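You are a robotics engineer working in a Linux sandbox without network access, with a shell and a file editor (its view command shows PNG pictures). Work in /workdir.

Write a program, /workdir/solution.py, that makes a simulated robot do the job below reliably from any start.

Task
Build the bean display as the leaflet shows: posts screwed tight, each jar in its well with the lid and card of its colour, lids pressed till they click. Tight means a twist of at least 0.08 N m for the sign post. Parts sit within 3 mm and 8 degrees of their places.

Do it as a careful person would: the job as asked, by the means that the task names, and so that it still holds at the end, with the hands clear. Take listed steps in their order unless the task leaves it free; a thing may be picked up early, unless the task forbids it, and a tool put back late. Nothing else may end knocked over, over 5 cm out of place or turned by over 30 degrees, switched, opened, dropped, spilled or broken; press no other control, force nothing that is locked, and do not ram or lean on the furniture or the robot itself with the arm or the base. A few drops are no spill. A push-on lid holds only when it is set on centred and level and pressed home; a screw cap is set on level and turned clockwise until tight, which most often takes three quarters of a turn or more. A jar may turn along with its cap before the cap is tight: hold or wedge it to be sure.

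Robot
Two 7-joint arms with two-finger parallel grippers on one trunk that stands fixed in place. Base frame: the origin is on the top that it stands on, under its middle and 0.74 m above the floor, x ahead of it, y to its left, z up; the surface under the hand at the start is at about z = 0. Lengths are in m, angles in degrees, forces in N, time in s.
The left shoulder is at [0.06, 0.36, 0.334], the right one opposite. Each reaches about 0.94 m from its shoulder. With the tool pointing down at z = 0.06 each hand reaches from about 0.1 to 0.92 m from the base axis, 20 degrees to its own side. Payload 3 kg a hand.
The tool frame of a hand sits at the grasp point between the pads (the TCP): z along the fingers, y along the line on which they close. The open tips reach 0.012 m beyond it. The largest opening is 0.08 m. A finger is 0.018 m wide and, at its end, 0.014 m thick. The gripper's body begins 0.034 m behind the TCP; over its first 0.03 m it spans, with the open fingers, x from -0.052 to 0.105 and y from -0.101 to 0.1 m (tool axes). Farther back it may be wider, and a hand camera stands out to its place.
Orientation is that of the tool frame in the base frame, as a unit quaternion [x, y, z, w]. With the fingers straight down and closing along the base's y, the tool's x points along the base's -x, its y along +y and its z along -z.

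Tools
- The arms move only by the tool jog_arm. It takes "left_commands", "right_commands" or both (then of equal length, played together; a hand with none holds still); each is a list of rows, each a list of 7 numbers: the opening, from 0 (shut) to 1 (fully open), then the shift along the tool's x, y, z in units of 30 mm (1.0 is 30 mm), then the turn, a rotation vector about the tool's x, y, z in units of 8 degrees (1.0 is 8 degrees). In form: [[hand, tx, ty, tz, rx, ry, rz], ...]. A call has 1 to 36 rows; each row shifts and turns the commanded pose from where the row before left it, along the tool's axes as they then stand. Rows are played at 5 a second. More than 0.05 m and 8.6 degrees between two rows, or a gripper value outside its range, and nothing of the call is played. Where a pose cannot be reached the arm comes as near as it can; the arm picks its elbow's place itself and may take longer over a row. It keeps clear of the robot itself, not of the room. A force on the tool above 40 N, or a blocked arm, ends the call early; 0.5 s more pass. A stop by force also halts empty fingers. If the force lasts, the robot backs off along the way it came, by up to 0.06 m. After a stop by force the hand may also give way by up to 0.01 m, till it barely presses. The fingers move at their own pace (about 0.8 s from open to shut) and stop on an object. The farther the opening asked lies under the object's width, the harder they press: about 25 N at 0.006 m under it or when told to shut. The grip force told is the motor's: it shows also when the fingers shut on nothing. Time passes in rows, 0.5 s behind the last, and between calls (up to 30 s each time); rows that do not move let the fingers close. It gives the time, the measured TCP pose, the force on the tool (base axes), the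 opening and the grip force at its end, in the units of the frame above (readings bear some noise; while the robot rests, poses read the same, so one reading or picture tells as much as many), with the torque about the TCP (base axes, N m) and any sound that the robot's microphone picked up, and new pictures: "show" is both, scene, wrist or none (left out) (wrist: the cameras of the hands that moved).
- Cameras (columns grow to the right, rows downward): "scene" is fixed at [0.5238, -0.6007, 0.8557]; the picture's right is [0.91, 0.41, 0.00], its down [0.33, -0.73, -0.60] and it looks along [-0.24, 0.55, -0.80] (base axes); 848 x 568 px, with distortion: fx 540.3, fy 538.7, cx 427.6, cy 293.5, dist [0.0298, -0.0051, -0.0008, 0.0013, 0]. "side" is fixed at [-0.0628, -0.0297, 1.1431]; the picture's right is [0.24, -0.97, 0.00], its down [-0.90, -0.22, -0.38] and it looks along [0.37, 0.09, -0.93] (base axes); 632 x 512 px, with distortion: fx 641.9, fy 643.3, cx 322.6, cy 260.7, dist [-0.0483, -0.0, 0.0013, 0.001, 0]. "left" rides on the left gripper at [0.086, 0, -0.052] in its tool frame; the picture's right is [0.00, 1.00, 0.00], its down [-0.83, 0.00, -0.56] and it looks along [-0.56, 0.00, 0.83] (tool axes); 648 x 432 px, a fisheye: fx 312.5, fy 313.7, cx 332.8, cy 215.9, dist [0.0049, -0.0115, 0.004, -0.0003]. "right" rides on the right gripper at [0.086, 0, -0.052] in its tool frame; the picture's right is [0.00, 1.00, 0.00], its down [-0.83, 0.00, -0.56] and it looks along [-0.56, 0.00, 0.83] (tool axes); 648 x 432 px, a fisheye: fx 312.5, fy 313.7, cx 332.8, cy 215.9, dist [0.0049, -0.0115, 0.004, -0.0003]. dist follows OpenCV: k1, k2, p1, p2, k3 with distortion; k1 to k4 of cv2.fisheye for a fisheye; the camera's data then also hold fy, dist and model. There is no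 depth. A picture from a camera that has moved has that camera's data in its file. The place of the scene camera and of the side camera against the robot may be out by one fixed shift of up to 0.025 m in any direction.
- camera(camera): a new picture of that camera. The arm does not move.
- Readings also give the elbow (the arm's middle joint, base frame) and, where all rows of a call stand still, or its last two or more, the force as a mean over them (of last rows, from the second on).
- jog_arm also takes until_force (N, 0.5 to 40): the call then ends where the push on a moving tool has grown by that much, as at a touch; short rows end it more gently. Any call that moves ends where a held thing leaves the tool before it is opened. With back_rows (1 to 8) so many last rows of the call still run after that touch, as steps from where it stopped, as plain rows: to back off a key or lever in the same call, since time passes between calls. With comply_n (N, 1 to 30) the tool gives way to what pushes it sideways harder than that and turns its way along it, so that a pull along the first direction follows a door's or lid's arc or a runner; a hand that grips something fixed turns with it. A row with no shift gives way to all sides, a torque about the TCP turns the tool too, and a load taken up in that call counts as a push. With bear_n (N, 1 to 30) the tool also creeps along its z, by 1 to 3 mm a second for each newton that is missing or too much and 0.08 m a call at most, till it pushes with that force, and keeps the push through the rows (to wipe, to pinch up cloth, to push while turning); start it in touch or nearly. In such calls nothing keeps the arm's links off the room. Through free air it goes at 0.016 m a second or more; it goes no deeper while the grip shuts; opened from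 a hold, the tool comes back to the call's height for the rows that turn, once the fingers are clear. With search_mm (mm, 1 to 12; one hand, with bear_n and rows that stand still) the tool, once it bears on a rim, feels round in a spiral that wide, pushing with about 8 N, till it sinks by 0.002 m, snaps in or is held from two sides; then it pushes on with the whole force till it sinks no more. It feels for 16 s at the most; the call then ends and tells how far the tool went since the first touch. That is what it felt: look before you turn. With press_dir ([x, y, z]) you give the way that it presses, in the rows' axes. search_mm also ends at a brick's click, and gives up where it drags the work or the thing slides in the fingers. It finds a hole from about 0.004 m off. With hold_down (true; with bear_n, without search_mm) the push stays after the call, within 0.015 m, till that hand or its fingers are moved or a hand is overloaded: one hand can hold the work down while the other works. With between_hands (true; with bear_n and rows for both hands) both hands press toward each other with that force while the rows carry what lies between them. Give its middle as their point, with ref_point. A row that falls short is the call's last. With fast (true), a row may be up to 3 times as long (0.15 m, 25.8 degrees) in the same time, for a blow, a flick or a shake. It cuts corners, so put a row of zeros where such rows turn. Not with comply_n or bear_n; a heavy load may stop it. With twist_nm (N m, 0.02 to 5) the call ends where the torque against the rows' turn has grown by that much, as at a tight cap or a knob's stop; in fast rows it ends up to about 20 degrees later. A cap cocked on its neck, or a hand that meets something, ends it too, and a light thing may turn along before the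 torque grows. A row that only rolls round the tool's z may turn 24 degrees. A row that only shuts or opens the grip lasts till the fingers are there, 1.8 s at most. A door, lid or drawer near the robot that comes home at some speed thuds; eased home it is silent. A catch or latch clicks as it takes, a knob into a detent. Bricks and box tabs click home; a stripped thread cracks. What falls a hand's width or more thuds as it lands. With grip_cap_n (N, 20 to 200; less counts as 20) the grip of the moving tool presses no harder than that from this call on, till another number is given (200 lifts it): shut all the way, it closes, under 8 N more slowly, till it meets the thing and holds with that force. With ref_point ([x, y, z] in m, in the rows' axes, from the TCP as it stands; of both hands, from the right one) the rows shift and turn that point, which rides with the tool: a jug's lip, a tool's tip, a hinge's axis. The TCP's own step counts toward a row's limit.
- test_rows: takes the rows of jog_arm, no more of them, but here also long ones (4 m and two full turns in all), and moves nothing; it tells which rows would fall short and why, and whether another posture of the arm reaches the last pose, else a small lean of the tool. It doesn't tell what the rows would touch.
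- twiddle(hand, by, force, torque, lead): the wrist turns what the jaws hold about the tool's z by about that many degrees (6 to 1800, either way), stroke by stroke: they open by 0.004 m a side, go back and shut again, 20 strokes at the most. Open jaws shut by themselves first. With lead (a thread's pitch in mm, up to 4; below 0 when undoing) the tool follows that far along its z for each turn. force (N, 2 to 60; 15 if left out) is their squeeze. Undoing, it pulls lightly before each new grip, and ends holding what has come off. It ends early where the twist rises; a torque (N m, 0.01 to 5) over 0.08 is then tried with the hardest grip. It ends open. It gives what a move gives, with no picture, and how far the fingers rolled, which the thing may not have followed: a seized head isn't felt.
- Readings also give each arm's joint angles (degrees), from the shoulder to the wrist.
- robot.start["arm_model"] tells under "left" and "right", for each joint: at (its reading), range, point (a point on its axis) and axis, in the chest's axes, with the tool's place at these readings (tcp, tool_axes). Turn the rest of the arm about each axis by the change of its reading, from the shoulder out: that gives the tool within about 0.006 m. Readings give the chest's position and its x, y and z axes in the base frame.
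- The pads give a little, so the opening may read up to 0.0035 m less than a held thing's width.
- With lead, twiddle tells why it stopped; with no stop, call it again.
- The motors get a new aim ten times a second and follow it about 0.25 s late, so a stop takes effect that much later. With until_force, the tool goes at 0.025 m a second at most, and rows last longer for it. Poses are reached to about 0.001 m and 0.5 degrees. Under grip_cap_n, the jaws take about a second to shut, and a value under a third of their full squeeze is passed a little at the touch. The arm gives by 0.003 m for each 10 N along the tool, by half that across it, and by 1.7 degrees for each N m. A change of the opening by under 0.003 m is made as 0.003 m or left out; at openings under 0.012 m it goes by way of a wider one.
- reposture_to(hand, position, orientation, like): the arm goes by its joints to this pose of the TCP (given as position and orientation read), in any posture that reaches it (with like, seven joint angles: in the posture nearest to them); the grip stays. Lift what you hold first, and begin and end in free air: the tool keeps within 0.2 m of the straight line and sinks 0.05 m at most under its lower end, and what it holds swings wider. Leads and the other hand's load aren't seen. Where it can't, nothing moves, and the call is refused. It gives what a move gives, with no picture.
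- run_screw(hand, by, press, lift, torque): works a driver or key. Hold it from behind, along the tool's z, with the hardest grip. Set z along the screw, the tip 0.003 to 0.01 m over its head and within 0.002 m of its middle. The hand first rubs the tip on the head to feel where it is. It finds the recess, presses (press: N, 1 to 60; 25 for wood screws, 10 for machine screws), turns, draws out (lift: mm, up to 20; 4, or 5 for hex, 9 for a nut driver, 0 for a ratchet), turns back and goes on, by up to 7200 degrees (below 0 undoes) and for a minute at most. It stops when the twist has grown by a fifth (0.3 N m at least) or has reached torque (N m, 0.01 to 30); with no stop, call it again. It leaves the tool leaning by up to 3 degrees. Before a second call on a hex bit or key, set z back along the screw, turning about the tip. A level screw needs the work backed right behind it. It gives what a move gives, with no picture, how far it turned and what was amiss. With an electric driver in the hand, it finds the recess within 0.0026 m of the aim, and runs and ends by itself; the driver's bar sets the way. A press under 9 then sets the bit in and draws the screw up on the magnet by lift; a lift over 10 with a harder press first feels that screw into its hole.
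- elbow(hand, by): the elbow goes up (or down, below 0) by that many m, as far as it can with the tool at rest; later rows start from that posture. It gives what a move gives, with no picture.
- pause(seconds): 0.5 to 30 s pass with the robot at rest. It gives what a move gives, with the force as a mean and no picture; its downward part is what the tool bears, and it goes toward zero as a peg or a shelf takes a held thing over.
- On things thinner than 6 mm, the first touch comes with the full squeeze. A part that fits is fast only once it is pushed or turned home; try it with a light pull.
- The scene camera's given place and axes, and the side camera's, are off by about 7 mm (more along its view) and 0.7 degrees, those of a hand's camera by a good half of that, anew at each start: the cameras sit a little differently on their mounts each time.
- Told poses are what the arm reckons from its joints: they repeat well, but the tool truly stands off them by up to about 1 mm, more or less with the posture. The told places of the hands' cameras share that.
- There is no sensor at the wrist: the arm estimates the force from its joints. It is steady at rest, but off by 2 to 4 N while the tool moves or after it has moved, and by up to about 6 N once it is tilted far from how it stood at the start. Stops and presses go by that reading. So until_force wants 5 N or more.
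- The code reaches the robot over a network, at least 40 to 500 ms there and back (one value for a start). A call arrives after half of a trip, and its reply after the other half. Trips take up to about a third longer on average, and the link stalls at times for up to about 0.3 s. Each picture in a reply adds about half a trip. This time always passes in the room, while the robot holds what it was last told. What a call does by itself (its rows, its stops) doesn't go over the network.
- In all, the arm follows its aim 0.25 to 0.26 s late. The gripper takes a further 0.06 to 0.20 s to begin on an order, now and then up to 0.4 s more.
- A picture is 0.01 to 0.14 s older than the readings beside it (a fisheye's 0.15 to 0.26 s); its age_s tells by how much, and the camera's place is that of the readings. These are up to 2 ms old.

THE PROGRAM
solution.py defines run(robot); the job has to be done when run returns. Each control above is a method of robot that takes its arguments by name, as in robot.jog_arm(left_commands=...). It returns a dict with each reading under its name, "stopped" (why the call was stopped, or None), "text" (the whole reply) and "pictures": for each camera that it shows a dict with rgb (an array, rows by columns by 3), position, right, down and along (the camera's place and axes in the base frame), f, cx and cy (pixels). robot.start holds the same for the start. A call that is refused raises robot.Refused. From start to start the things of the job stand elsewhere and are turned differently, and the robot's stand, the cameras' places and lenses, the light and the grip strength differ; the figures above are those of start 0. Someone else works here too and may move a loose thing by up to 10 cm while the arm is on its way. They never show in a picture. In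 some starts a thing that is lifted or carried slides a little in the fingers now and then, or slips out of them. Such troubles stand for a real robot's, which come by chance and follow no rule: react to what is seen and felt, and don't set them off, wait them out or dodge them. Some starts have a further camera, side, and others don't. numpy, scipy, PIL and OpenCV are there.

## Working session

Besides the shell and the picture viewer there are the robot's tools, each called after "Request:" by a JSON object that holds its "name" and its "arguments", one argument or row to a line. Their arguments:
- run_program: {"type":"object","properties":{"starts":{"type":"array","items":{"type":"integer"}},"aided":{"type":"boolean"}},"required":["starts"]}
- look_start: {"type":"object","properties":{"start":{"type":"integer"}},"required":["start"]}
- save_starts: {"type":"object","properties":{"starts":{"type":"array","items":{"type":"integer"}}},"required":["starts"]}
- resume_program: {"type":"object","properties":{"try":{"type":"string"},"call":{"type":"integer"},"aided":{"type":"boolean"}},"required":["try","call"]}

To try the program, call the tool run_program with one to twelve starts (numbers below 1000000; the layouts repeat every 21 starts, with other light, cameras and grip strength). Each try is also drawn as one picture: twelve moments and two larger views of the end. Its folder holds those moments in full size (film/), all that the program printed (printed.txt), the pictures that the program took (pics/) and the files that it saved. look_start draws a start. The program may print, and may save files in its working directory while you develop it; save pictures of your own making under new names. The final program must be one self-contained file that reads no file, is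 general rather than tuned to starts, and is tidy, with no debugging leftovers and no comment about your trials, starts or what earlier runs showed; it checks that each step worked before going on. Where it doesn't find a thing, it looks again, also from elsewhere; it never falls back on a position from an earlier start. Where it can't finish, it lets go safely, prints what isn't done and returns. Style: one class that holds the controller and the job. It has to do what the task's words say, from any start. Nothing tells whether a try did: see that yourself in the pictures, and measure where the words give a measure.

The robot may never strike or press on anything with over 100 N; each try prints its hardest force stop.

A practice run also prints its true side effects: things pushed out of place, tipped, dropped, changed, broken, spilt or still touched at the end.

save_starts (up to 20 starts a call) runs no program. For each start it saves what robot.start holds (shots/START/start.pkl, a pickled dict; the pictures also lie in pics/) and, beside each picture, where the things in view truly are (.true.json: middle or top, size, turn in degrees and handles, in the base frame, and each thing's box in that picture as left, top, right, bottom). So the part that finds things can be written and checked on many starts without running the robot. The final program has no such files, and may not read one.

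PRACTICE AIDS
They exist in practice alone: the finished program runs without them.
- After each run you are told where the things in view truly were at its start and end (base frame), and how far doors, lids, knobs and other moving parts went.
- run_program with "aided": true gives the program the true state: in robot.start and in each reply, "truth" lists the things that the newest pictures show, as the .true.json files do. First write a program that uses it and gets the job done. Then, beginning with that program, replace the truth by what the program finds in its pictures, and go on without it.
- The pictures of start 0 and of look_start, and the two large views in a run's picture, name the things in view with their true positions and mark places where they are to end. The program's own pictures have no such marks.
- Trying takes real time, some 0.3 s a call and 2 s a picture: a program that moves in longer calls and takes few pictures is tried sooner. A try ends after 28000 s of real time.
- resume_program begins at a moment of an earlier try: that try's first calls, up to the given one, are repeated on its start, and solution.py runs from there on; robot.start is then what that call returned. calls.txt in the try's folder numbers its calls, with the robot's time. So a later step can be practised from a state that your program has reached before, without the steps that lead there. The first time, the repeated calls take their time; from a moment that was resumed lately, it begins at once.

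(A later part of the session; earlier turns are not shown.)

```bash
cd /workdir && cat dev/p2_vision.py
```

```text
# ---------------------------------------------------------------------------------------- outlines
# An outline has a row for each sample of an edge: its point, the way out of its face, that face's
# normal and the next face's. The edge shows where only the first of the two faces is seen.

def edge(paint, point, outward, own, other):
    return paint, np.hstack(np.broadcast_arrays(*np.atleast_2d(point, outward, own, other)))


def round_edges(profile, count=36, x=0.0, y=0.0):
    """The edges of a turned shape; each of its corners (radius, height) names the paint from there on."""
    corners = np.array([corner[:2] for corner in profile])
    paints = [corner[2] for corner in profile]
    along = unit(np.diff(corners, axis=0))
    normals = along[:, ::-1] * [1, -1]
    angles, half_step, axis = np.arange(count) * 360 / count, 180 / count, np.array([x, y, 0])

    def ring(v, turn=0.0):
        return spin(UP, angles + turn) @ [v[0], 0, v[1]]

    edges = []
    for i, paint in enumerate(paints[:-1]):
        for corner, j, sign in ((i, i - 1, -1), (i + 1, i + 1, 1)):
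            if paint and corners[corner, 0] > 0:
                other = normals[j] if 0 <= j < len(normals) and paints[j] == paint else -normals[i]
                edges.append(edge(paint, axis + ring(corners[corner]), ring(sign * along[i]),
                                  ring(normals[i]), ring(other)))
        samples = int(np.ceil(abs(corners[i + 1, 1] - corners[i, 1]) / 0.004)) if paint else 0
        for share in (np.arange(samples) + 0.5) / max(samples, 1):
            point = axis + ring(corners[i] + share * (corners[i + 1] - corners[i]))
            edges += [edge(paint, point, ring([1, 0], sign * 90), ring(normals[i], -sign * half_step),
                           ring(normals[i], sign * half_step)) for sign in (-1, 1)]
    return edges


def rim_points(half, way, spacing):
    """Points along the side of a rectangle that lies in the given direction."""
    along = half * (1 - np.abs(way))
    count = int(np.clip(2 * np.linalg.norm(along) / spacing, 3, 30))
    return half * way + along * (1.7 * (np.arange(count)[:, None] + 0.5) / count - 0.85)


def box_edges(paint, half, spacing=0.005):
    half, ways = np.array(half), np.vstack([np.eye(3), -np.eye(3)])
    return [edge(paint, half * (UP + own) + rim_points(half * (1 - np.abs(own)), way, spacing), way, own, way)
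            for own in ways for way in ways if own @ way == 0]


def hollow_edges(x, y, z, radius, count, deep=True):
    """The rim of a hole; of a shallow one only the part behind which its shaded wall is seen."""
    radial = spin(UP, np.arange(count) * 360 / count) @ EX
    return [edge("shade", [x, y, z] + radius * radial, -radial, UP, -UP if deep else radial + 0.12 * UP)]


def base_edges():
    edges = box_edges("wood", [*BASE_HALF, BASE_TOP / 2], 0.01)
    for way in (EX, EY, -EX, -EY):
        edges.append(edge("shade", BASE_TOP * UP + rim_points(np.r_[BASE_HALF, 0], way, 0.01),
                          way, UP, 0.1 * UP - way))
        edges += [edge("shade", [SLOT_X, y, BASE_TOP] + rim_points(np.r_[SLOT_HALF, 0], way, 0.008), -way, UP, -UP)
                  for y in STATIONS]
    for y in STATIONS:
        edges += hollow_edges(WELL_X, y, BASE_TOP, WELL_RADIUS, 36, deep=False)
    return edges + [rim for y in (HOLE_Y, -HOLE_Y) for rim in hollow_edges(HOLE_X, y, BASE_TOP, HOLE_RADIUS, 10)]


def outline_of(edges):
    rows = np.vstack([rows for _, rows in edges])
    point, outward, own, other = np.split(rows, 4, axis=1)
    return Record(point=point, tangent=unit(np.cross(own, outward)), own=own, other=other,
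                  paint=np.concatenate([[paint] * len(rows) for paint, rows in edges]))


DOME = [(FINIAL_RADIUS * np.cos(a), FINIAL_HEIGHT + FINIAL_RADIUS * (np.sin(a) - 1), "brass")
        for a in np.radians([0, 15, 30, 45, 60, 75])]
PIN_PROFILE = [(PIN_RADIUS, WOOD, "brass"), (PIN_RADIUS, WOOD + PIN - CHAMFER, "brass"),
               (PIN_RADIUS - CHAMFER, WOOD + PIN, "brass"), (0, WOOD + PIN, None)]
# The paint "own" stands for a thing's own colour.
OUTLINES = {kind: outline_of(edges) for kind, edges in {
    "base": base_edges(),
    "post": [rim for rim in round_edges([(WOOD_RADIUS, 0, "timber"), (WOOD_RADIUS, WOOD, None)], 20)
             if rim[1][0, 2] != WOOD] + round_edges(PIN_PROFILE, 32),
    "pin": round_edges([(PIN_RADIUS, WOOD + 2 * SIGN_HALF[2], "brass"), *PIN_PROFILE[1:]], 24),
    "jar": round_edges([(JAR_RADIUS, LABEL[0], "own"), (JAR_RADIUS, LABEL[1], None)], 48),
    "lid": round_edges([(LID_RADIUS, 0, "own"), (LID_RADIUS, LID_HEIGHT, "own"), (0, LID_HEIGHT, None)], 48),
    "finial": round_edges([(0, 0, "brass"), (FINIAL_RADIUS, 0, "brass"), *DOME, (0, FINIAL_HEIGHT, None)], 24),
    "card": box_edges("own", CARD_HALF, 0.004),
    "sign": box_edges("dark", SIGN_HALF) + [rim for y in (HOLE_Y, -HOLE_Y) for rim in
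                                            hollow_edges(0, y, 2 * SIGN_HALF[2], SIGN_HOLE_RADIUS, 16)],
    "disc": round_edges([(DISC_RADIUS, 0, "own"), (0, 0, None)], 24),
}.items()}
# A label's colour fades where the cosine at which it is seen is under this.
GLARE = {"jar": 0.25}
# For each paint: the middle and half width of its hue, and its least saturation.
PAINTS = {"red": (358, 13, 0.40), "green": (125, 43, 0.20), "blue": (219, 20, 0.35),
          "yellow": (44, 11, 0.50), "brass": (42, 11, 0.45), "wood": (20, 13, 0.17), "timber": (20, 15, 0.15)}
# These paints are told from what lies behind them by being darker.
DARKER = ("dark", "timber")


# ---------------------------------------------------------------------------------------- pictures

def project(view, points):
    q = (points - view.p) @ view.R
    radius = np.hypot(q[..., 0], q[..., 1]) + 1e-12
    angle = np.arctan2(radius, q[..., 2])
    return q[..., :2] * (angle * np.polyval(view.lens, angle ** 2) / radius)[..., None] * view.focal + view.centre


def rays_through(view, pixels):
    flat = (pixels - view.centre) / view.focal
    angle = radius = np.linalg.norm(flat, axis=-1, keepdims=True)
    for _ in range(5):
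        angle = radius / np.polyval(view.lens, angle ** 2)
    return np.concatenate([unit(flat) * np.sin(angle), np.cos(angle)], -1) @ view.R.T


def sample(image, pixels):
    return cv2.remap(image, pixels.astype(np.float32), None, cv2.INTER_LINEAR).astype(np.float32)


def ramp(value, low, high):
    return np.clip((value - low) / (high - low), 0, 1)


def paint_maps(rgb):
    """For each paint, how much each pixel of a picture without colour cast looks like it, from 0 to 255."""
    hue, saturation, value = cv2.split(cv2.cvtColor(cv2.GaussianBlur(rgb, (0, 0), 0.7), cv2.COLOR_RGB2HSV))
    around = cv2.resize(cv2.medianBlur(np.minimum(value[::4, ::4], 255).astype(np.uint8), 51), value.shape[::-1])
    maps = {"dark": ramp(value / (around + 1.0), 0.85, 0.4) * ramp(saturation, 0.42, 0.3)}
    for paint, (middle, width, least) in PAINTS.items():
        depth = 0.45 * ramp(saturation, 0.1, 0.17) + 0.55 * ramp(saturation, 0.75 * least, 1.25 * least)
        maps[paint] = ramp(np.abs((hue - middle + 180) % 360 - 180), width + 3, width - 3) * depth * ramp(value, 8, 16)
    return {paint: np.rint(255 * likeness).astype(np.uint8) for paint, likeness in maps.items()}


def hidden(eye, points, solids):
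    """Which points lie behind one of the solids."""
    if not solids:
        return np.zeros(len(points), bool)
    bodies = stacked(solids)
    half, rounding = bodies.half, bodies.rounding
    origin, ray = (eye - bodies.centre) @ bodies.R, (points - eye) @ bodies.R + 1e-9
    ends = (np.array([-half, half]) - origin) / ray
    enter, leave = ends.min(0).max(-1), ends.max(0).min(-1)
    square = (ray[..., :2] ** 2).sum(-1)
    nearest = -(origin * ray)[..., :2].sum(-1) / square
    reach = np.hypot(half[..., 0] - rounding, half[..., 1] - rounding) + rounding
    inside = (reach ** 2 - ((origin + nearest[..., None] * ray)[..., :2] ** 2).sum(-1)) / square
    chord = np.sqrt(np.maximum(inside, 0))
    enter, leave = np.maximum(enter, nearest - chord), np.minimum(leave, nearest + chord)
    return ((enter < leave) & (leave > 0) & (enter < 1 - 0.002 / np.linalg.norm(ray, axis=-1))).any(0)


def hand_solids(width):
    """What the gripper hides from its own camera, in the tool frame."""
    return [solid([0, 0, -0.07], [0.033, 0.11, 0.037])] + [piece for side in (-1, 1) for piece in (
        solid([0, side * (width / 2 + 0.008), 0.003], [0.0105, 0.009, 0.0105]),
        solid([0, side * (width / 2 + 0.015), -0.021], [0.012, 0.015, 0.016]))]


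# What else of it the other hand's camera cannot see through.
HAND_FITTINGS = [solid([-0.042, 0, -0.061], [0.013, 0.018, 0.02]), solid([0.072, 0, -0.068], [0.04, 0.016, 0.025]),
                 cylinder(0.047, -0.17, -0.1)]


def in_frame(view, pixels, margin=4):
    size = np.array(view.rgb.shape[1::-1])
    return (((pixels > margin) & (pixels < size - 1 - margin)).all(-1)
            & (np.linalg.norm(pixels - view.centre, axis=-1) < view.focal[0] - margin))


def showing(view, thing, solids):
    """Which samples of a thing's outline a view shows, and how many it would if nothing were in the way."""
    outline = OUTLINES[thing.kind]
    toward = unit((view.p - thing.p) @ thing.R - outline.point)
    rows = np.flatnonzero(((outline.own * toward).sum(1) > GLARE.get(thing.kind, 0))
                          & ((outline.other * toward).sum(1) <= 0) & (outline.point[:, 2] >= thing.sunk))
    points = outline.point[rows] @ thing.R.T + thing.p
    return rows[in_frame(view, project(view, points)) & ~hidden(view.p, points, view.solids + solids)], len(rows)


def find_edges(view, thing, rows, reach):
    """How far from the outline's samples, in pixels, the picture has their edges, and how surely."""
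    outline = OUTLINES[thing.kind]
    points = outline.point[rows] @ thing.R.T + thing.p
    pixels = project(view, points)
    slopes = (project(view, points[:, None] + 1e-4 * np.eye(3)) - pixels[:, None]) / 1e-4
    along = unit(np.einsum("ni,nij->nj", outline.tangent[rows] @ thing.R.T, slopes))
    across = along[:, ::-1] * [-1, 1]
    steps = np.arange(-2 * np.ceil(reach) - 6, 2 * np.ceil(reach) + 7) / 2
    line = pixels[:, None] + steps[:, None] * across[:, None]
    profile = sum(sample(view.rgb, line + shift * along[:, None]) for shift in (-0.7, 0, 0.7)) / (3 * view.grey)
    change = 2 * gaussian_filter1d(profile, 1.6, axis=1, order=1)
    strength = np.linalg.norm(change, axis=2)
    brightening = change.sum(2) / (profile.sum(2) + 30)
    fitting = ramp(-brightening, 0.01, 0.06)
    for paint in set(outline.paint[rows]) - {"shade"}:
        these = outline.paint[rows] == paint
        likeness = sample(view.maps[thing.colour if paint == "own" else paint], line[these]) / 255
        inside, outside = np.roll(likeness, 3, 1), np.roll(likeness, -5, 1)
        fitting[these] = (ramp(inside, 0.1, 0.4) * ramp(brightening[these], 0.01, 0.06) if paint in DARKER
                          else ramp(inside - outside, 0.05, 0.6))
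    peak = (strength >= np.roll(strength, 1, 1)) & (strength > np.roll(strength, -1, 1)) & (np.abs(steps) <= reach)
    fitting *= peak * ramp(strength, 2, 5)
    best = (fitting * np.sqrt(strength) * np.exp(-(steps / reach) ** 2)).argmax(1).clip(1, len(steps) - 2)
    before, at, after = (strength[np.arange(len(rows)), best + shift] for shift in (-1, 0, 1))
    offset = steps[best] + np.clip(0.25 * (before - after) / np.minimum(before - 2 * at + after, -1e-6), -0.5, 0.5)
    pull = np.einsum("nij,nj->ni", slopes, across)
    return offset, fitting[np.arange(len(rows)), best], np.c_[pull, np.radians(np.cross(points - thing.p, pull))]


def fit(views, thing, freedom, error, solids):
    """A copy of a thing that may be off by some error, moved so that its outline lies on the pictures' edges.

    Each row of freedom is a likely shift and turn. The copy's match is the share that was found of its
    outline's samples in sight, and its cover how many whole outlines those make.
    """
    thing = altered(thing)
    moved = np.zeros(len(freedom))
    widest = np.array([max(4.0, error * view.focal[0] / np.linalg.norm(thing.p - view.p)) for view in views])
    for reaches in np.geomspace(widest, 2, 4 + (widest > 12).any()):
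        shown = [(view, *showing(view, thing, solids)) for view in views]
        found = [(*find_edges(view, thing, rows, reach), np.full(len(rows), reach))
                 for (view, rows, _), reach in zip(shown, reaches) if len(rows) > 5]
        if not found:
            return altered(thing, match=0.0, cover=0.0, samples=0)
        offset, sure, pull, reach = (np.concatenate(column) for column in zip(*found))
        pull, step = pull @ freedom.T, np.zeros(len(freedom))
        for share in (0.6, 0.4, 0.25, 0.2):
            weight = sure / (1 + ((offset - pull @ step) / share / reach) ** 2) / (reach / 2) ** 2
            step = np.linalg.solve((pull.T * weight) @ pull + np.eye(len(freedom)), pull.T @ (weight * offset) - moved)
        moved += step
        thing.p, thing.R = thing.p + step @ freedom[:, :3], turn_matrix(step @ freedom[:, 3:]) @ thing.R
        thing.match = np.mean(sure * ramp(np.abs(offset - pull @ step), 2.2, 1.0))
        thing.cover, thing.samples = sum(len(rows) / max(whole, 1) for _, rows, whole in shown), len(sure)
    return thing


def certainty(thing):
    return thing.match * thing.cover / (thing.cover + 0.3)


def support(thing):
    """The evidence for a fitted pose: samples that were found count for it, and those that were not against."""
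    return (thing.match - 0.4) * thing.samples


def free(*spreads):
    """The freedom of a pose whose six parts may be off by so much."""
    return np.diag(spreads)[np.flatnonzero(spreads)]


def sliding(thing, spread):
    """The freedom of a thing on the table."""
    turns = thing.kind in ("card", "sign", "base") or thing.kind in STEPS and abs(thing.R[2, 2]) < 0.9
    return free(spread, spread, 0, 0, 0, 1000 * spread * turns)


def pivoting(thing, pivot, shifts, turns):
    """The freedom of a thing that may be shifted so, and turned so about a point."""
    return np.vstack([np.c_[shifts, 0 * shifts], np.c_[np.radians(np.cross(turns, thing.p - pivot)), turns]])


# ----------------------------------------------------------------------------------------- finding

def mounted(view, mount):
    """Puts a view where its camera truly is: off the told place by the mount's shift and turn."""
    view.p, view.R = view.told_p + view.told_R @ mount[:3], view.told_R @ turn_matrix(mount[3:])
    return view


def find_bar(views, kind, paint, half, height):
    """The long flat-topped thing whose top best fills with a paint while its surroundings don't."""
    cell = 0.004
    grid = [0.0, -0.75, height] + cell * np.moveaxis(np.mgrid[:165, :375, :1], 0, -1)[:, :, 0]
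    total, count = np.log(0.1), 1.0
    for view in views:
        pixels = project(view, grid)
        seen = in_frame(view, pixels) & (np.linalg.norm(grid - view.p, axis=-1) < 0.6)
        seen[seen] = ~hidden(view.p, grid[seen], view.solids[:5])
        total, count = total + seen * np.log(0.1 + sample(view.maps[paint], pixels) / 255), count + seen
    likeness = np.exp(total / count).astype(np.float32)
    offsets = cell * np.moveaxis(np.mgrid[-55:56, -55:56], 0, -1)
    best = (-np.inf,)
    for yaw in range(-40, 41, 2):
        local = np.abs(offsets @ spin(UP, yaw)[:2, :2])
        inner, outer = (local < half).all(-1), (local < np.add(half, 0.02)).all(-1)
        kernel = inner / inner.sum() - 0.5 * (outer & ~inner) / (outer & ~inner).sum()
        _, score, _, (column, row) = cv2.minMaxLoc(cv2.filter2D(likeness, -1, kernel, borderType=cv2.BORDER_CONSTANT))
        best = max(best, (score, yaw, row, column))
    return part(kind, grid[best[2], best[3]] * [1, 1, 0], spin(UP, best[1]))


def solve_mount(views, sightings):
    """The camera's mount, and the base's pose, that best explain where the views showed the base."""
    def misfit(x):
        top, R = x[6:9] + BASE_TOP * UP, spin(UP, x[9])
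        errors = [x[:3] / 0.008, x[3:6] / 0.8, [x[8] / 0.0007]]
        for view, seen in zip(views, sightings):
            turn = view.told_R @ turn_matrix(x[3:6]) @ view.R.T
            place = view.told_p + view.told_R @ x[:3] + turn @ (seen.p + BASE_TOP * seen.R[:, 2] - view.p)
            errors += [(place - top) / 0.0005, turn_vector(turn @ seen.R @ R.T) / [0.15, 0.3, 0.08]]
        return np.concatenate(errors)

    guess = np.r_[np.zeros(6), sightings[0].p, heading(sightings[0].R)]
    x = least_squares(misfit, guess, x_scale=[0.005] * 3 + [1] * 3 + [0.005] * 3 + [1], loss="soft_l1").x
    return x[:6], x[6:9], spin(UP, x[9])


# How each kind is spotted: its paint, the height of the paint's middle, the paint's least and greatest
# area, and the height at which the kind stands.
SPOTS = {"jar": ("own", 0.03, 1e-4, 3e-3, 0.0), "lid": ("own", 0.011, 7e-4, 4e-3, 0.0),
         "card": ("own", 0.033, 8e-5, 4e-3, RACK_FLOOR), "finial": ("brass", 0.014, 1.2e-4, 1e-3, 0.0),
         "post": ("brass", 0.148, 3e-5, 9e-4, HOLDER_TOP), "disc": ("own", DISC_HEIGHT, 1e-4, 9e-4, DISC_HEIGHT)}
# The kinds with one open end: the heights of that and of the other end, and the radius of what shows there.
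ENDS = {"jar": ((0.058, 0.003), 0.015), "lid": ((0.0, LID_HEIGHT), 0.022)}
# From the middle outward, an open end's brightness varies by more than this share.
UNEVEN = 0.14


def patches(view, kind, colour):
    """The rays to the patches of a kind's paint, and how near and how far each may be for its size."""
    paint, _, least, greatest, _ = SPOTS[kind]
    mask = view.maps[colour if paint == "own" else paint] > 127
    _, _, blobs, middles = cv2.connectedComponentsWithStats(mask.astype(np.uint8))
    ranges = view.focal[0] * np.sqrt([least, greatest] / blobs[1:, [cv2.CC_STAT_AREA]])
    return [(ray, near, min(far, 0.62)) for ray, (near, far) in zip(rays_through(view, middles[1:]), ranges) if near < 0.62]


def spot(view, kind, colour, solids):
    """All that may be a standing thing of this kind and colour in one view."""
    _, height, _, _, floor = SPOTS[kind]
    found = []
    for ray, near, far in patches(view, kind, colour):
        away = (height - view.p[2]) / min(ray[2], -0.05)
        p = view.p + away * ray
        if near < away < far and -0.06 < p[0] < 0.7:
            p = np.r_[p[:2] + (kind == "jar") * 0.7 * JAR_RADIUS * unit(ray[:2]), floor]
            guess = part(kind, p, spin(EY, LEAFLET_LEAN - 90) if kind == "disc" else np.eye(3), colour)
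            found.append(fit([view], guess, sliding(guess, 0.015), 0.014, solids))
    return [thing for thing in found if thing.match > 0.45 and thing.cover > 0.4]


def nearest_views(views, point, count):
    views = sorted(views, key=lambda view: np.linalg.norm(view.p - point) + 1 - in_frame(view, project(view, point)))
    return [view for view in views[:count] if np.linalg.norm(view.p - point) < 0.6] or views[:1]


def search(views, kind, colour, solids):
    """The places where the views agree that a thing of this kind and colour stands, the surest first."""
    if kind == "sign":
        rough = find_bar(views, "sign", "dark", SIGN_HALF[:2], 2 * SIGN_HALF[2])
        spotted = [altered(rough, p=rough.p + shift * rough.R[:, 0]) for shift in (0, 0.009, -0.009, 0.018, -0.018)]
    else:
        spotted = [thing for view in views for thing in spot(view, kind, colour, solids)]
    tried, found = [], []
    for thing in sorted(spotted, key=certainty, reverse=True):
        if all(np.linalg.norm(thing.p - other.p) > 0.005 for other in tried + found) and len(found) < 8:
            tried.append(thing)
            found.append(fit(nearest_views(views, thing.p, 12), thing, sliding(thing, 0.005), 0.005, solids))
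    found.sort(key=certainty, reverse=True)
    return [t for i, t in enumerate(found) if all(np.linalg.norm(t.p - other.p) > 0.018 for other in found[:i])]


def crossings(views, thing, known):
    """The points, clear of the known solids, where most rays to patches of a thing's paint meet."""
    rays = [(view.p, *patch) for view in views for patch in patches(view, thing.kind, thing.colour)]
    points = np.zeros((0, 3))
    for (eye, ray, near, far), (eye_b, ray_b, near_b, far_b) in itertools.combinations(rays, 2):
        if ray @ ray_b < 0.97:
            along, along_b, miss = np.linalg.solve(np.c_[ray, -ray_b, unit(np.cross(ray, ray_b))], eye_b - eye)
            point = (eye + along * ray + eye_b + along_b * ray_b) / 2
            if near < along < far and near_b < along_b < far_b and abs(miss) < 0.012 and -0.008 < point[2] < 0.2:
                points = np.vstack([points, point])
    points, chosen = points[gap_to(known, points[:, None], np.zeros(1)) > 0.003], []
    while len(points) and len(chosen) < 3:
        together = np.linalg.norm(points[:, None] - points, axis=-1) < 0.02
        cluster = together[together.sum(1).argmax()]
        chosen.append(np.median(points[cluster], 0))
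        points = points[~cluster]
    return chosen


def attitudes(kind):
    """The ways in which a thing may lie, some 20 degrees apart; of two that look alike, only one."""
    tips = range(0, 181 if kind in ("post", "finial") else 91, 18)
    return [spin(UP, turn) @ spin(EY, tip) @ spin(UP, roll) for tip in tips
            for turn in np.linspace(0, 360, 1 + round(17 * np.sin(np.radians(tip))), endpoint=False)
            for roll in range(0, 180, 30 if kind == "card" else 180)]


def search_fallen(views, thing, solids, known):
    """The poses, in any attitude, that the views agree on for a thing."""
    def tumbled(near, guess, error):
        freedom = pivoting(guess, middle_of(guess), error * np.eye(3), 1000 * error * np.eye(3))
        return fit(near, guess, freedom, error, solids)

    if thing.kind == "sign":
        rough = find_bar(views, "sign", "dark", SIGN_HALF[:0:-1], 2 * SIGN_HALF[0])
        points = [rough.p + SIGN_HALF[0] * UP + shift * rough.R[:, 0] for shift in (0, 0.01, -0.01)]
        turns = [rough.R @ spin(EY, tip) for tip in (70, 90, 110)]
    else:
        points, turns = crossings(views, thing, known), attitudes(thing.kind)
    for point in points:
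        near = nearest_views(views, point, 6)
        guesses = [guess for guess in (centred_at(thing, np.maximum(point, [-1, -1, 0.002]), R) for R in turns)
                   if (OUTLINES[thing.kind].point @ guess.R[2]).min() + guess.p[2] > -0.016]
        coarse = sorted((tumbled(near[:3], guess, 0.013) for guess in guesses), key=support)
        seen = max((tumbled(near, guess, 0.006) for guess in coarse[-6:]), key=support)
        if thing.kind not in ("card", "sign"):
            seen.R = spin(UP, heading(seen.R[:, ::-1])) @ spin(EY, lean(seen.R))
        upward = max(np.vstack([np.eye(3), -np.eye(3)]), key=seen.R[2].dot)
        flat = laid(seen, middle_of(seen), levelled(seen.R, upward))
        flat = max((fit(near, altered(flat, p=flat.p + floor * UP), sliding(flat, 0.005), 0.005, solids)
                    for floor in (0, HOLDER_TOP, BASE_TOP)), key=support)
        yield flat if flat.match > seen.match - 0.1 else seen


def openness(views, thing, solids):
    """How much the views speak for a thing's open end being where its pose has it; zero if no end shows."""
    (heights, radius), vote = ENDS[thing.kind], 0.0
    spokes = np.linspace(0.5, 1, 7)[:, None, None] * radius * (spin(UP, range(0, 360, 20)) @ EX)
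    for view, (sign, height) in itertools.product(views, zip((1, -1), heights)):
        centre = thing.p + height * thing.R[:, 2]
        points, toward = centre + spokes @ thing.R.T, view.p - centre
        pixels = project(view, points)
        if (unit(centre - middle_of(thing)) @ unit(toward) > 0.35 and np.linalg.norm(toward) < 0.4
                and in_frame(view, pixels).all() and not hidden(view.p, points[-1], view.solids + solids).any()):
            light = sample(view.rgb, pixels).sum(2) + 15
            vote += sign * np.log(0.01 + np.median(np.ptp(light, axis=0)) / light.mean() / UNEVEN)
    return vote


def right_way_up(views, seen, was, solids):
    """A fitted pose, turned over if its outline was taken end for end; None while that cannot be told.

    A sign topples away from where it was, and a card that leans has its top up.
    """
    if seen.kind in ENDS:
        vote = openness(views, seen, solids)
    elif seen.kind == "sign" and is_fallen(seen):
        vote = seen.R[:2, 2] @ (middle_of(seen) - was.p)[:2] + 1e-9
    else:
        vote = seen.R[2, 2] + 1e-9 if seen.kind == "card" else 1
    return seen if vote > 0 else centred_at(seen, middle_of(seen), seen.R @ spin(EY, 180)) if vote else None
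```

```bash
cd /workdir && cat dev/p3_motion.py dev/p4_look.py
```

```text
class BeanDisplay:
    """The controller and the job."""

    def __init__(self, robot):
        self.robot = robot
        self.readings = dict(robot.start)
        self.arms = {hand: arm_from(robot.start, hand) for hand in HANDS}
        self.opening = {hand: FULL_OPENING for hand in HANDS}
        self.aim = {hand: self.pose(hand) for hand in HANDS}
        self.mount = {hand: np.zeros(6) for hand in HANDS}
        self.held = {hand: None for hand in HANDS}
        self.things = []
        self.sites = []
        self.berths = []
        self.balked = {hand: [] for hand in HANDS}
        self.trail = {hand: [] for hand in HANDS}
        self.base = None
        self.order = []
        self.stance = None
        self.watcher = None
        self.grey = {}
        self.heard = ""
        self.surveyed = False
        self.random = np.random.default_rng(0)

    # ------------------------------------------------------------------------------------ readings

    def call(self, control, **arguments):
        reply = getattr(self.robot, control)(**arguments)
        self.readings.update(reply)
        self.heard += str(reply.get("heard", ""))
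        return reply

    def pose(self, hand):
        return (np.array(self.readings[hand + "_position"]),
                Rotation.from_quat(self.readings[hand + "_orientation"]).as_matrix())

    def joints(self, hand):
        return np.array(self.readings[hand + "_joint angles"])

    def width(self, hand):
        return self.readings[hand + "_width"]

    def push(self, hand):
        return np.array(self.readings[hand + "_contact_force"])

    # --------------------------------------------------------------------------------- short moves

    def jog(self, hand, rows, **options):
        """Plays rows of (shift in m, turn in degrees) and keeps track of the commanded pose."""
        p, R = self.aim[hand]
        commands = []
        for shift, turn in rows:
            commands.append([float(v) for v in (self.opening[hand] / FULL_OPENING,
                                                *np.divide(shift, 0.03), *np.divide(turn, 8))])
            p, R = p + R @ shift, R @ turn_matrix(turn)
        reply = self.call("jog_arm", **{hand + "_commands": commands}, **options)
        real_p, real_R = self.pose(hand)
        astray = np.linalg.norm(real_p - p) > 0.004 or np.linalg.norm(turn_vector(real_R @ R.T)) > 2
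        self.aim[hand] = (real_p, real_R) if reply["stopped"] or astray or "bear_n" in options else (p, R)
        return reply

    def stand(self, hand, rows=1, **options):
        return self.jog(hand, [(np.zeros(3), np.zeros(3))] * rows, **options)

    def move(self, hand, p, R=None, step=0.02, **options):
        """Moves the tool in a straight line, by at most step a row."""
        p0, R0 = self.aim[hand]
        turn = np.zeros(3) if R is None else turn_vector(R0.T @ R)
        count = int(np.clip(np.ceil(max(np.linalg.norm(p - p0) / step, np.linalg.norm(turn) / 6)), 1, 34))
        rows = [((R0 @ turn_matrix(turn * i / count)).T @ (p - p0) / count, turn / count) for i in range(count)]
        return self.jog(hand, rows, **options)

    def set_opening(self, hand, opening, **options):
        self.opening[hand] = float(np.clip(opening, 0, FULL_OPENING))
        return self.stand(hand, **options)

    # ---------------------------------------------------------------------------------- clearances

    def in_hands(self):
        """The things that the hands hold, brought up to where they now are."""
        for hand, thing in self.held.items():
            if thing is not None:
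                p, R = self.pose(hand)
                thing.p, thing.R = p + R @ thing.grip.p, R @ thing.grip.R
        return [thing for thing in self.held.values() if thing is not None]

    def bulks(self, without=(), within=None):
        """The solids of all that stands about, less the given things and those right at a point."""
        gone = [*without, *self.held.values()]
        return [piece for thing in self.things if not any(thing is other for other in gone)
                for piece in bulk_of(thing) if within is None or distance_to(piece, within) > 0.01]

    def solids(self, without=()):
        """All that an arm must keep off; the wall on the right and the next bench lie by the base."""
        middle = self.base.p[1] if self.base else 0.08
        sides = [solid([0.3, min(middle - 0.72, -0.62) - 0.5, 0.5], [1.5, 0.5, 1]),
                 solid([0.3, middle + 0.74 + 0.5, 0], [1.5, 0.5, 0.35])]
        return ROOM + MAST + sides + self.bulks(without) + ([] if self.surveyed else UNSEEN)

    def load_balls(self, hand):
        """The hand and what it holds, with room for that to slide down, in the tool frame."""
        thing = self.held[hand]
        if thing is None:
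            return hand_balls(hand, self.opening[hand])
        balls = balls_of(thing.kind)
        balls = np.vstack([balls, balls[balls[:, 2] < balls[:, 2].min() + 0.001] - [0, 0, 0.012, 0]])
        balls[:, :3] = balls[:, :3] @ thing.grip.R.T + thing.grip.p
        return np.vstack([hand_balls(hand, self.width(hand)), balls])

    def hand_gap(self, balls, p, R, solids):
        return gap_to(solids + FEET, balls[:, :3] @ np.swapaxes(R, 1, 2) + p[:, None], balls[:, 3])

    def arm_gap(self, hand, q, solids, other=True):
        """How clear the links are of the room, and they and the hand of the robot, less a margin.

        The other arm counts as it stands, not at all, or in the given postures.
        """
        arm = self.arms[hand]
        p, R = tool_pose(arm, q)
        coarse = hand_balls(hand, FULL_OPENING)
        coarse = np.vstack([coarse[coarse[:, 3] > 0.012], [[0, y, -0.005, 0.02] for y in (-0.045, 0, 0.045)]])
        centres = np.concatenate([link_balls(arm, q), coarse[:, :3] @ np.swapaxes(R, 1, 2) + p[:, None]], 1)
        radii = np.r_[arm.balls[:, 3], coarse[:, 3]]
        link = np.r_[arm.link, np.full(len(coarse), 6)]
        upper, lower, stout = link <= 1, link >= 5, (link >= 4) & (radii > 0.04)
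        gaps = [gap_to(solids, centres[:, link < 6], radii[link < 6]),
                gap_to(FEET, centres[:, stout], radii[stout]),
                gap_between(centres[:, lower], radii[lower], centres[:, upper], radii[upper])]
        if other is not False:
            mate = self.mate(hand)
            postures = np.atleast_2d(self.joints(mate) if other is True else other)
            load = self.load_balls(mate)
            load = load[(load[:, 3] > 0.0085) | (np.arange(len(load)) % 12 == 0)]
            for links, mate_p, mate_R in zip(link_balls(self.arms[mate], postures), *tool_pose(self.arms[mate], postures)):
                gaps.append(gap_between(centres, radii, np.vstack([links, load[:, :3] @ mate_R.T + mate_p]),
                                        np.r_[self.arms[mate].balls[:, 3], load[:, 3]]) - 0.01)
        return np.min(gaps, 0) - 0.008

    def posture_gap(self, hand, q, other=True):
        solids = self.solids()
        return np.minimum(self.arm_gap(hand, q, solids, other),
                          self.hand_gap(self.load_balls(hand), *tool_pose(self.arms[hand], q), solids))

    @staticmethod
    def mate(hand):
        return HANDS[1 - HANDS.index(hand)]

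    def postures_for(self, hand, p, R, solids, other=False):
        """For each pose the easiest clear posture, and its cost, which is infinite if there is none."""
        arm = self.arms[hand]
        seeds = seed_postures(arm, hand, p, R)
        count = seeds.shape[1]
        q, reached = solve_arm(arm, seeds.reshape(-1, 7), np.repeat(p, count, 0), np.repeat(R, count, 0))
        reached &= (np.abs(q[:, 4]) < WRIST_ROLL) & (strain(arm, q) < MOST_STRAIN)
        cost = np.full(len(q), np.inf)
        if reached.any():
            gap = self.arm_gap(hand, q[reached], solids, other)
            cost[reached] = np.where(gap > 0, strain(arm, q[reached]) + 2 * np.clip(1 - gap / 0.03, 0, 1), np.inf)
        best = cost.reshape(-1, count).argmin(1) + count * np.arange(len(p))
        return q[best], cost[best]

    # ----------------------------------------------------------------------------------- long ways

    def upright(self, hand, q, p, R):
        """Postures near q that bring the tool to the poses, but for the tilt that keeps its load upright."""
        return solve_arm(self.arms[hand], q, p, levelled(R, self.held[hand].grip.R[:, 2]), 15)[0]

    def leg(self, hand, a, b, sway):
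        """Postures from a to b, close enough to check; what is carried leans by no more than a sway."""
        arm, thing = self.arms[hand], self.held[hand]
        hops = int(np.ceil(max(1, np.max(np.abs(b - a) / [40, 40, 50, 40, 60, 50, 110]))))
        stops = np.linspace(a, b, hops + 1)
        while True:
            sweeps = (np.linalg.norm(np.diff(tool_pose(arm, stops)[0], axis=0), axis=1)
                      + HAND_RADIUS * np.radians(np.abs(np.diff(stops, axis=0)).max(1)))
            dense = np.concatenate([np.linspace(u, v, 4 + int(sweep / CHECK_STEP), endpoint=False)
                                    for u, v, sweep in zip(stops, stops[1:], sweeps)])
            if thing is None or lean(tool_pose(arm, dense)[1] @ thing.grip.R).max() < sway + lean(
                    tool_pose(arm, stops[[0, -1]])[1] @ thing.grip.R).max():
                return stops[1:], dense
            if len(stops) > 9:
                return None
            stops = np.linspace(a, b, 2 * len(stops) - 1)
            stops[1:-1] = self.upright(hand, stops[1:-1], *tool_pose(arm, stops[1:-1]))

    def way_points(self, hand, start, goal, spread, margin):
        """Postures through which a way may lead: over both ends, between them, at random and the way the arm came."""
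        arm, thing = self.arms[hand], self.held[hand]
        share = np.r_[0, 0, 0, 1, 1, 1, 0.5, 0.5, 0.5, self.random.random(spread)]
        q = start + share[:, None] * (goal - start)
        p, R = tool_pose(arm, q)
        p[:, 2] += np.r_[[0.06, 0.12, 0.2] * 3, self.random.uniform(0.05, 0.3, spread)]
        p[9:, :2] += self.random.normal([0.05, 0], 0.1, (spread, 2))
        q[9:] += self.random.random((spread, 1)) ** 2 * (FOLDED - q[9:]) * [0.5, 1, 1, 1, 1, 1, 0]
        loose = thing is None or lean(R[:6] @ thing.grip.R).max() > 25
        q = np.vstack([solve_arm(arm, q, p, R, 15)[0] if loose else self.upright(hand, q, p, R), *self.trail[hand][-10:]])
        level = loose or lean(tool_pose(arm, q)[1] @ thing.grip.R) < 5
        return q[level & (self.posture_gap(hand, q) > margin)]

    def find_way(self, hand, goal):
        """The stops of a short clear way to a posture, or None."""
        start = self.joints(hand)
        ends = self.posture_gap(hand, np.array([start, goal]))
        for spread, margin in ((0, 0.02), (25, 0.02), (50, 0.012), (80, 0.006)) if ends[1] > 0 else ():
            sway = 10 if margin == 0.02 or getattr(self.held[hand], "kind", None) == "jar" else 60
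            nodes = np.vstack([start, goal, self.way_points(hand, start, goal, spread, margin)])
            gaps = self.posture_gap(hand, nodes)
            queue, done = [(0.0, 0.0, 0, 0, [])], set()
            while queue:
                _, length, node, before, stops = heapq.heappop(queue)
                if node in done:
                    continue
                if node != before:
                    leg = self.leg(hand, nodes[before], nodes[node], sway)
                    if leg is None:
                        continue
                    gain = 0.0015 * np.arange(len(leg[1])) - 0.003
                    needed = np.minimum(margin, np.minimum(gaps[before] + gain, gaps[node] + gain[::-1]))
                    if (self.posture_gap(hand, leg[1]) < needed).any():
                        continue
                    stops = stops + list(leg[0])
                if node == 1:
                    return stops
                done.add(node)
                for onward in set(range(len(nodes))) - done:
                    so_far = length + np.linalg.norm(nodes[onward] - nodes[node]) + 15
                    heapq.heappush(queue, (so_far + np.linalg.norm(nodes[onward] - goal), so_far, onward, node, stops))
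        return None

    def give_way(self, hand, posture):
        """Folds an arm up where it is far from the other, as that stands and on its way to a posture."""
        arm, mate = self.arms[hand], self.mate(hand)
        choices = np.array([[turn, lift, 0, elbow, 0, 85, 0] for turn in range(-80, 61, 20)
                            for lift, elbow in ((-40, 135), (-35, 95), (-20, 70))], float)
        if self.held[hand] is not None:
            choices = self.upright(hand, choices, *tool_pose(arm, choices))
        way = np.linspace(self.joints(mate), posture, 4)
        others = np.vstack([*link_balls(self.arms[mate], way), tool_pose(self.arms[mate], way)[0]])
        own = np.concatenate([link_balls(arm, choices)[:, arm.link >= 3], tool_pose(arm, choices)[0][:, None]], 1)
        away = gap_between(own, np.zeros(own.shape[1]), others, 0.0)
        room = [self.arm_gap(mate, posture[None], [], choice)[0] for choice in choices]
        cost = (np.linalg.norm(choices - self.joints(hand), axis=1) / 2000 - np.minimum(away, 0.45)
                - 20 * np.minimum(room, 0.025))
        clear = self.posture_gap(hand, choices) > 0.03
        return any(np.abs(goal - self.joints(hand)).max() < 10 or self.follow(hand, self.find_way(hand, goal))
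                   for goal in choices[clear][np.argsort(cost[clear])][:3])

    def travel(self, hand, goal, beside=False):
        """Takes the arm to a posture, beside the other or with that out of the way; whether it got there."""
        mate, load = self.mate(hand), self.held[hand]
        far = np.abs(goal - self.joints(hand)).max() > 8
        for attempt in range(1 if beside else 3):
            if (far or attempt) and not beside and not self.give_way(mate, goal) and load is None:
                self.give_way(hand, self.joints(mate))
                self.give_way(mate, goal)
            if self.follow(hand, self.find_way(hand, goal)):
                return True
            if load is not None and not self.holds(hand, load.kind):
                break
        return False

    def follow(self, hand, stops):
        return stops is not None and all(self.hop(hand, q) for q in stops)

    def hop(self, hand, q, halvings=2):
        """Goes by the joints to a near posture; in shorter hops if the robot refuses."""
        p, R = tool_pose(self.arms[hand], q[None])
        self.watcher = None if self.watcher == hand else self.watcher
        try:
            reply = self.call("reposture_to", hand=hand, position=p[0].tolist(), like=q.tolist(),
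                              orientation=Rotation.from_matrix(R[0]).as_quat().tolist())
        except self.robot.Refused:
            return halvings > 0 and all(self.hop(hand, stop, halvings - 1) for stop in ((self.joints(hand) + q) / 2, q))
        self.aim[hand] = self.pose(hand) if reply["stopped"] else (p[0], R[0])
        self.trail[hand].append(self.joints(hand))
        return not reply["stopped"]

    # ------------------------------------------------------------------------------------- looking

    def look(self, hand):
        """A new picture from a hand's camera, taken once the arm has settled."""
        picture = self.stand(hand, 2, show="wrist")["pictures"][hand]
        rgb = np.array(picture["rgb"], np.uint8)
        tints = rgb[20:280:4, 80:-80:4].reshape(-1, 3).astype(np.float32) + 1
        grey = self.grey.setdefault(hand, np.median(tints / tints[:, 1:2], 0))
        axes = np.array([picture["right"], picture["down"], picture["along"]]).T
        view = Record(hand=hand, rgb=rgb, grey=grey, maps=paint_maps(rgb / grey), told_p=np.array(picture["position"]),
                      told_R=Rotation.from_matrix(axes).as_matrix(), lens=np.r_[picture["dist"][::-1], 1],
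                      focal=np.array([picture["f"], picture["fy"]]), centre=np.array([picture["cx"], picture["cy"]]),
                      solids=placed(hand_solids(self.width(hand)), *self.pose(hand))
                      + self.robot_solids(hand) + self.arm_solids(hand, 3))
        return mounted(view, self.mount[hand])

    def arm_solids(self, hand, last):
        """An arm's links, up to some last one, as they stand in the way of a camera."""
        arm = self.arms[hand]
        return [solid(centre, [0.85 * radius] * 3, 0.85 * radius) for centre, radius, link
                in zip(link_balls(arm, self.joints(hand)[None])[0], arm.balls[:, 3], arm.link) if link <= last]

    def robot_solids(self, hand):
        """The rest of the robot, as it stands in the way of a hand's camera."""
        mate = self.mate(hand)
        return (FEET + MAST + self.arm_solids(mate, 6)
                + placed(hand_solids(self.width(mate)) + HAND_FITTINGS, *self.pose(mate)))

    def look_from(self, hand, eyes, R, penalty=0.0, other=False):
        """The view from the best of some camera places, or None. The other arm stays if it is to count."""
        beside = other is not False
        q, cost = self.postures_for(hand, eyes - R @ CAMERA_AT, R, self.solids(), other)
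        cost = np.where(cost < 1.6 + beside, cost + penalty + np.linalg.norm(q - self.joints(hand), axis=1) / 250, np.inf)
        order = np.argsort(cost)[:np.isfinite(cost).sum()]
        clear = (q[i] for i in order if self.posture_gap(hand, q[i:i + 1], other)[0] > 0.015)
        for posture in itertools.islice(clear, 4):
            if self.travel(hand, posture, beside):
                return self.look(hand)
        return None

    def look_at(self, hand, target, distance, unlike=(), pitches=(0, 17, 34)):
        """A view of a point, with the camera turned otherwise than in the given views; or None."""
        R = np.array([pointing_down(yaw, pitch) for yaw in range(0, 360, 30) for pitch in pitches])
        along = R @ CAMERA_ALONG
        eyes = target - distance * along
        penalty = np.where(hidden(target, eyes, FEET + MAST + self.bulks(within=target)), np.inf, 0.0)
        for view in unlike:
            penalty += 3 * np.exp(-((along - view.R[:, 2]) ** 2).sum(1) / 0.15
                                  - ((R[:, :, 1] - view.R[:, 0]) ** 2).sum(1) / 1.5)
        return self.look_from(hand, eyes, R, penalty)

    def look_down(self, hand, x, y, z, pitch):
        return self.look_from(hand, np.array([[x, y, z]]), pointing_down(0, pitch)[None])

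    def watch(self, hand, things):
        """A view by the other hand's camera of what is under a hand, across that hand's own view; or None."""
        mate = self.mate(hand)
        if self.watcher == mate:
            return self.look(mate)
        points = np.vstack([OUTLINES[thing.kind].point @ thing.R.T + thing.p for thing in things])
        points = points[self.random.choice(len(points), 60)]
        solids = self.robot_solids(mate) + self.bulks(things)
        facing = np.array([pointing_down(yaw, pitch) for yaw in range(0, 360, 20) for pitch in (65, 78, 91, 104)] * 3)
        distance, along = np.repeat([0.21, 0.29, 0.38], len(facing) // 3), facing @ CAMERA_ALONG
        eyes = points.mean(0) - distance[:, None] * along
        blind = np.array([hidden(eye, points, solids).mean() for eye in eyes])
        penalty = 8 * blind + 8 * distance - 3 * np.abs(along @ self.pose(hand)[1][:, 1])
        order, rolls = np.argsort(penalty)[:(blind < 0.75).sum()], spin(unit(CAMERA_ALONG), range(0, 360, 45))
        for first in range(0, len(order), 24):
            some = np.repeat(order[first:first + 24], len(rolls))
            view = self.look_from(mate, eyes[some], facing[some] @ np.resize(rolls, (len(some), 3, 3)), penalty[some],
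                                  np.array([self.joints(hand), self.stance.above, self.stance.below]))
            if view:
                self.watcher = mate
                return view
        return None

    def register(self, view):
        """Shifts a view by what the base shows its place to be off."""
        solids = self.bulks([self.base]) + [piece for thing in self.in_hands() for piece in bulk_of(thing, 0.003)]
        seen = fit([view], self.base, free(0.001, 0.001, 0.0007, 0.15, 0.15, 0.2), 0.003, solids)
        if seen.match > 0.5 and seen.cover > 0.08:
            turn = self.base.R @ seen.R.T
            view.p, view.R = self.base.p + turn @ (view.p - seen.p), turn @ view.R
        return view

    # ----------------------------------------------------------------------------------- the survey

    def sight_base(self, view, base):
        seen = fit([view], base, free(0.02, 0.02, 0.02, 2, 2, 3), 0.016, [])
        return seen if seen.match > 0.7 and seen.cover > 0.55 else None

    def find_base(self):
        for hand, x, y in (("right", 0.26, -0.02), ("left", 0.26, 0.1), ("right", 0.36, -0.2), ("left", 0.38, 0.0)):
            view = self.look_down(hand, x, y, 0.42, 34)
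            seen = view and self.sight_base(view, find_bar([view], "base", "wood", BASE_HALF, BASE_TOP))
            if seen:
                self.base = part("base", seen.p * [1, 1, 0], spin(UP, heading(seen.R)))
                self.things.append(self.base)
                return view
        raise RuntimeError("the base was not found")

    def survey_side(self, hand, views):
        """Adds views of the base from all round and of one side of the table; calibrates the camera on them."""
        side, middle = SIDE[hand], self.base.p[1]
        for _ in range(5):
            view = self.look_at(hand, self.base.p + BASE_TOP * UP, 0.3, [v for v in views if v.hand == hand])
            views += [view] if view else []
        for place in ((0.18, side * 0.14, 0.34, 34), (0.42, middle + side * 0.08, 0.40, 10),
                      (0.44, middle + side * 0.33, 0.38, 25), (0.26, middle + side * 0.48, 0.36, 34)):
            view = self.look_down(hand, *place)
            views += [view] if view else []
        own = [view for view in views if view.hand == hand]
        sightings = [(view, seen) for view in own if (seen := self.sight_base(view, self.base))]
        if len(sightings) < 3:
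            raise RuntimeError(f"the {hand} camera could not be calibrated on the base")
        self.mount[hand], p, R = solve_mount(*zip(*sightings))
        for view in own:
            mounted(view, self.mount[hand])
        return p, R

    def identify(self, views, wanted, found):
        """Adds the wanted parts that the views show to those found, and returns those still wanted."""
        missing = []
        for kind, colour, count in wanted:
            places = [thing for thing in search(views, kind, colour, bulk_of(self.base))
                      if certainty(thing) > (0.7 if kind == "disc" else 0.45)]
            if len(places) < count:
                missing.append((kind, colour, count))
            else:
                found += places[:count]
        return missing

    def sweep(self):
        """Closer views of the table, spot by spot."""
        for x, y in ((0.47, -0.1), (0.1, 0.15), (0.1, -0.15), (0.35, -0.33), (0.35, 0.33), (0.5, 0.25),
                     (0.15, 0.42), (0.15, -0.42), (0.5, -0.4), (0.5, 0.45)):
            target = np.array([x, self.base.p[1] + y, 0.03])
            views = [self.look_at(hand, target, 0.34, pitches=(5, 17)) for hand in HANDS]
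            yield [view for view in views if view]

    def survey(self):
        """Finds the base, calibrates both cameras, finds all the parts and reads the leaflet."""
        for hand in HANDS:
            p = self.aim[hand][0]
            self.move(hand, np.array([min(p[0], 0.5), p[1], max(p[2], 0.33)]), step=0.04)
        views = [self.find_base()]
        poses = [self.survey_side(hand, views) for hand in reversed(HANDS)]
        self.base.p = np.mean([p for p, _ in poses], 0)
        self.base.R = spin(UP, np.mean([heading(R) for _, R in poses]))
        found, further = [], self.sweep()
        missing = self.identify(views, WANTED, found)
        while missing and (more := next(further, None)) is not None:
            views += more
            missing = self.identify(views, missing, found)
        if missing:
            raise RuntimeError("not found: " + ", ".join(f"{colour or 'a'} {kind}" for kind, colour, _ in missing))
        self.things += [thing for thing in found if thing.kind != "disc"]
        self.read_leaflet([thing for thing in found if thing.kind == "disc"])
        posts, cards = self.all_of("post"), self.all_of("card")
        for kind, contents, lengthwise in (("holder", posts, posts[0].p - posts[1].p),
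                                           ("rack", cards, sum(card.R[:, 1] for card in cards))):
            self.things.append(part(kind, *midway(contents, lengthwise)))
            for thing in contents:
                thing.host = self.things[-1]
                self.berths.append(altered(thing))
        self.surveyed = True

    def read_leaflet(self, discs):
        """Takes the colours' order, from left to right, and the leaflet's own place from its view from above."""
        discs = sorted(discs, key=lambda disc: -disc.p[1])
        if any(abs(np.linalg.norm(a.p - b.p) - DISC_PITCH) > 0.005 for a, b in zip(discs, discs[1:])):
            raise RuntimeError("the leaflet could not be read")
        self.order = [disc.colour for disc in discs]
        p, R = midway(discs, discs[0].p - discs[-1].p)
        self.things.append(part("leaflet", p - R @ DISCS_AT, R))

    def all_of(self, kind):
        return [thing for thing in self.things if thing.kind == kind]
```

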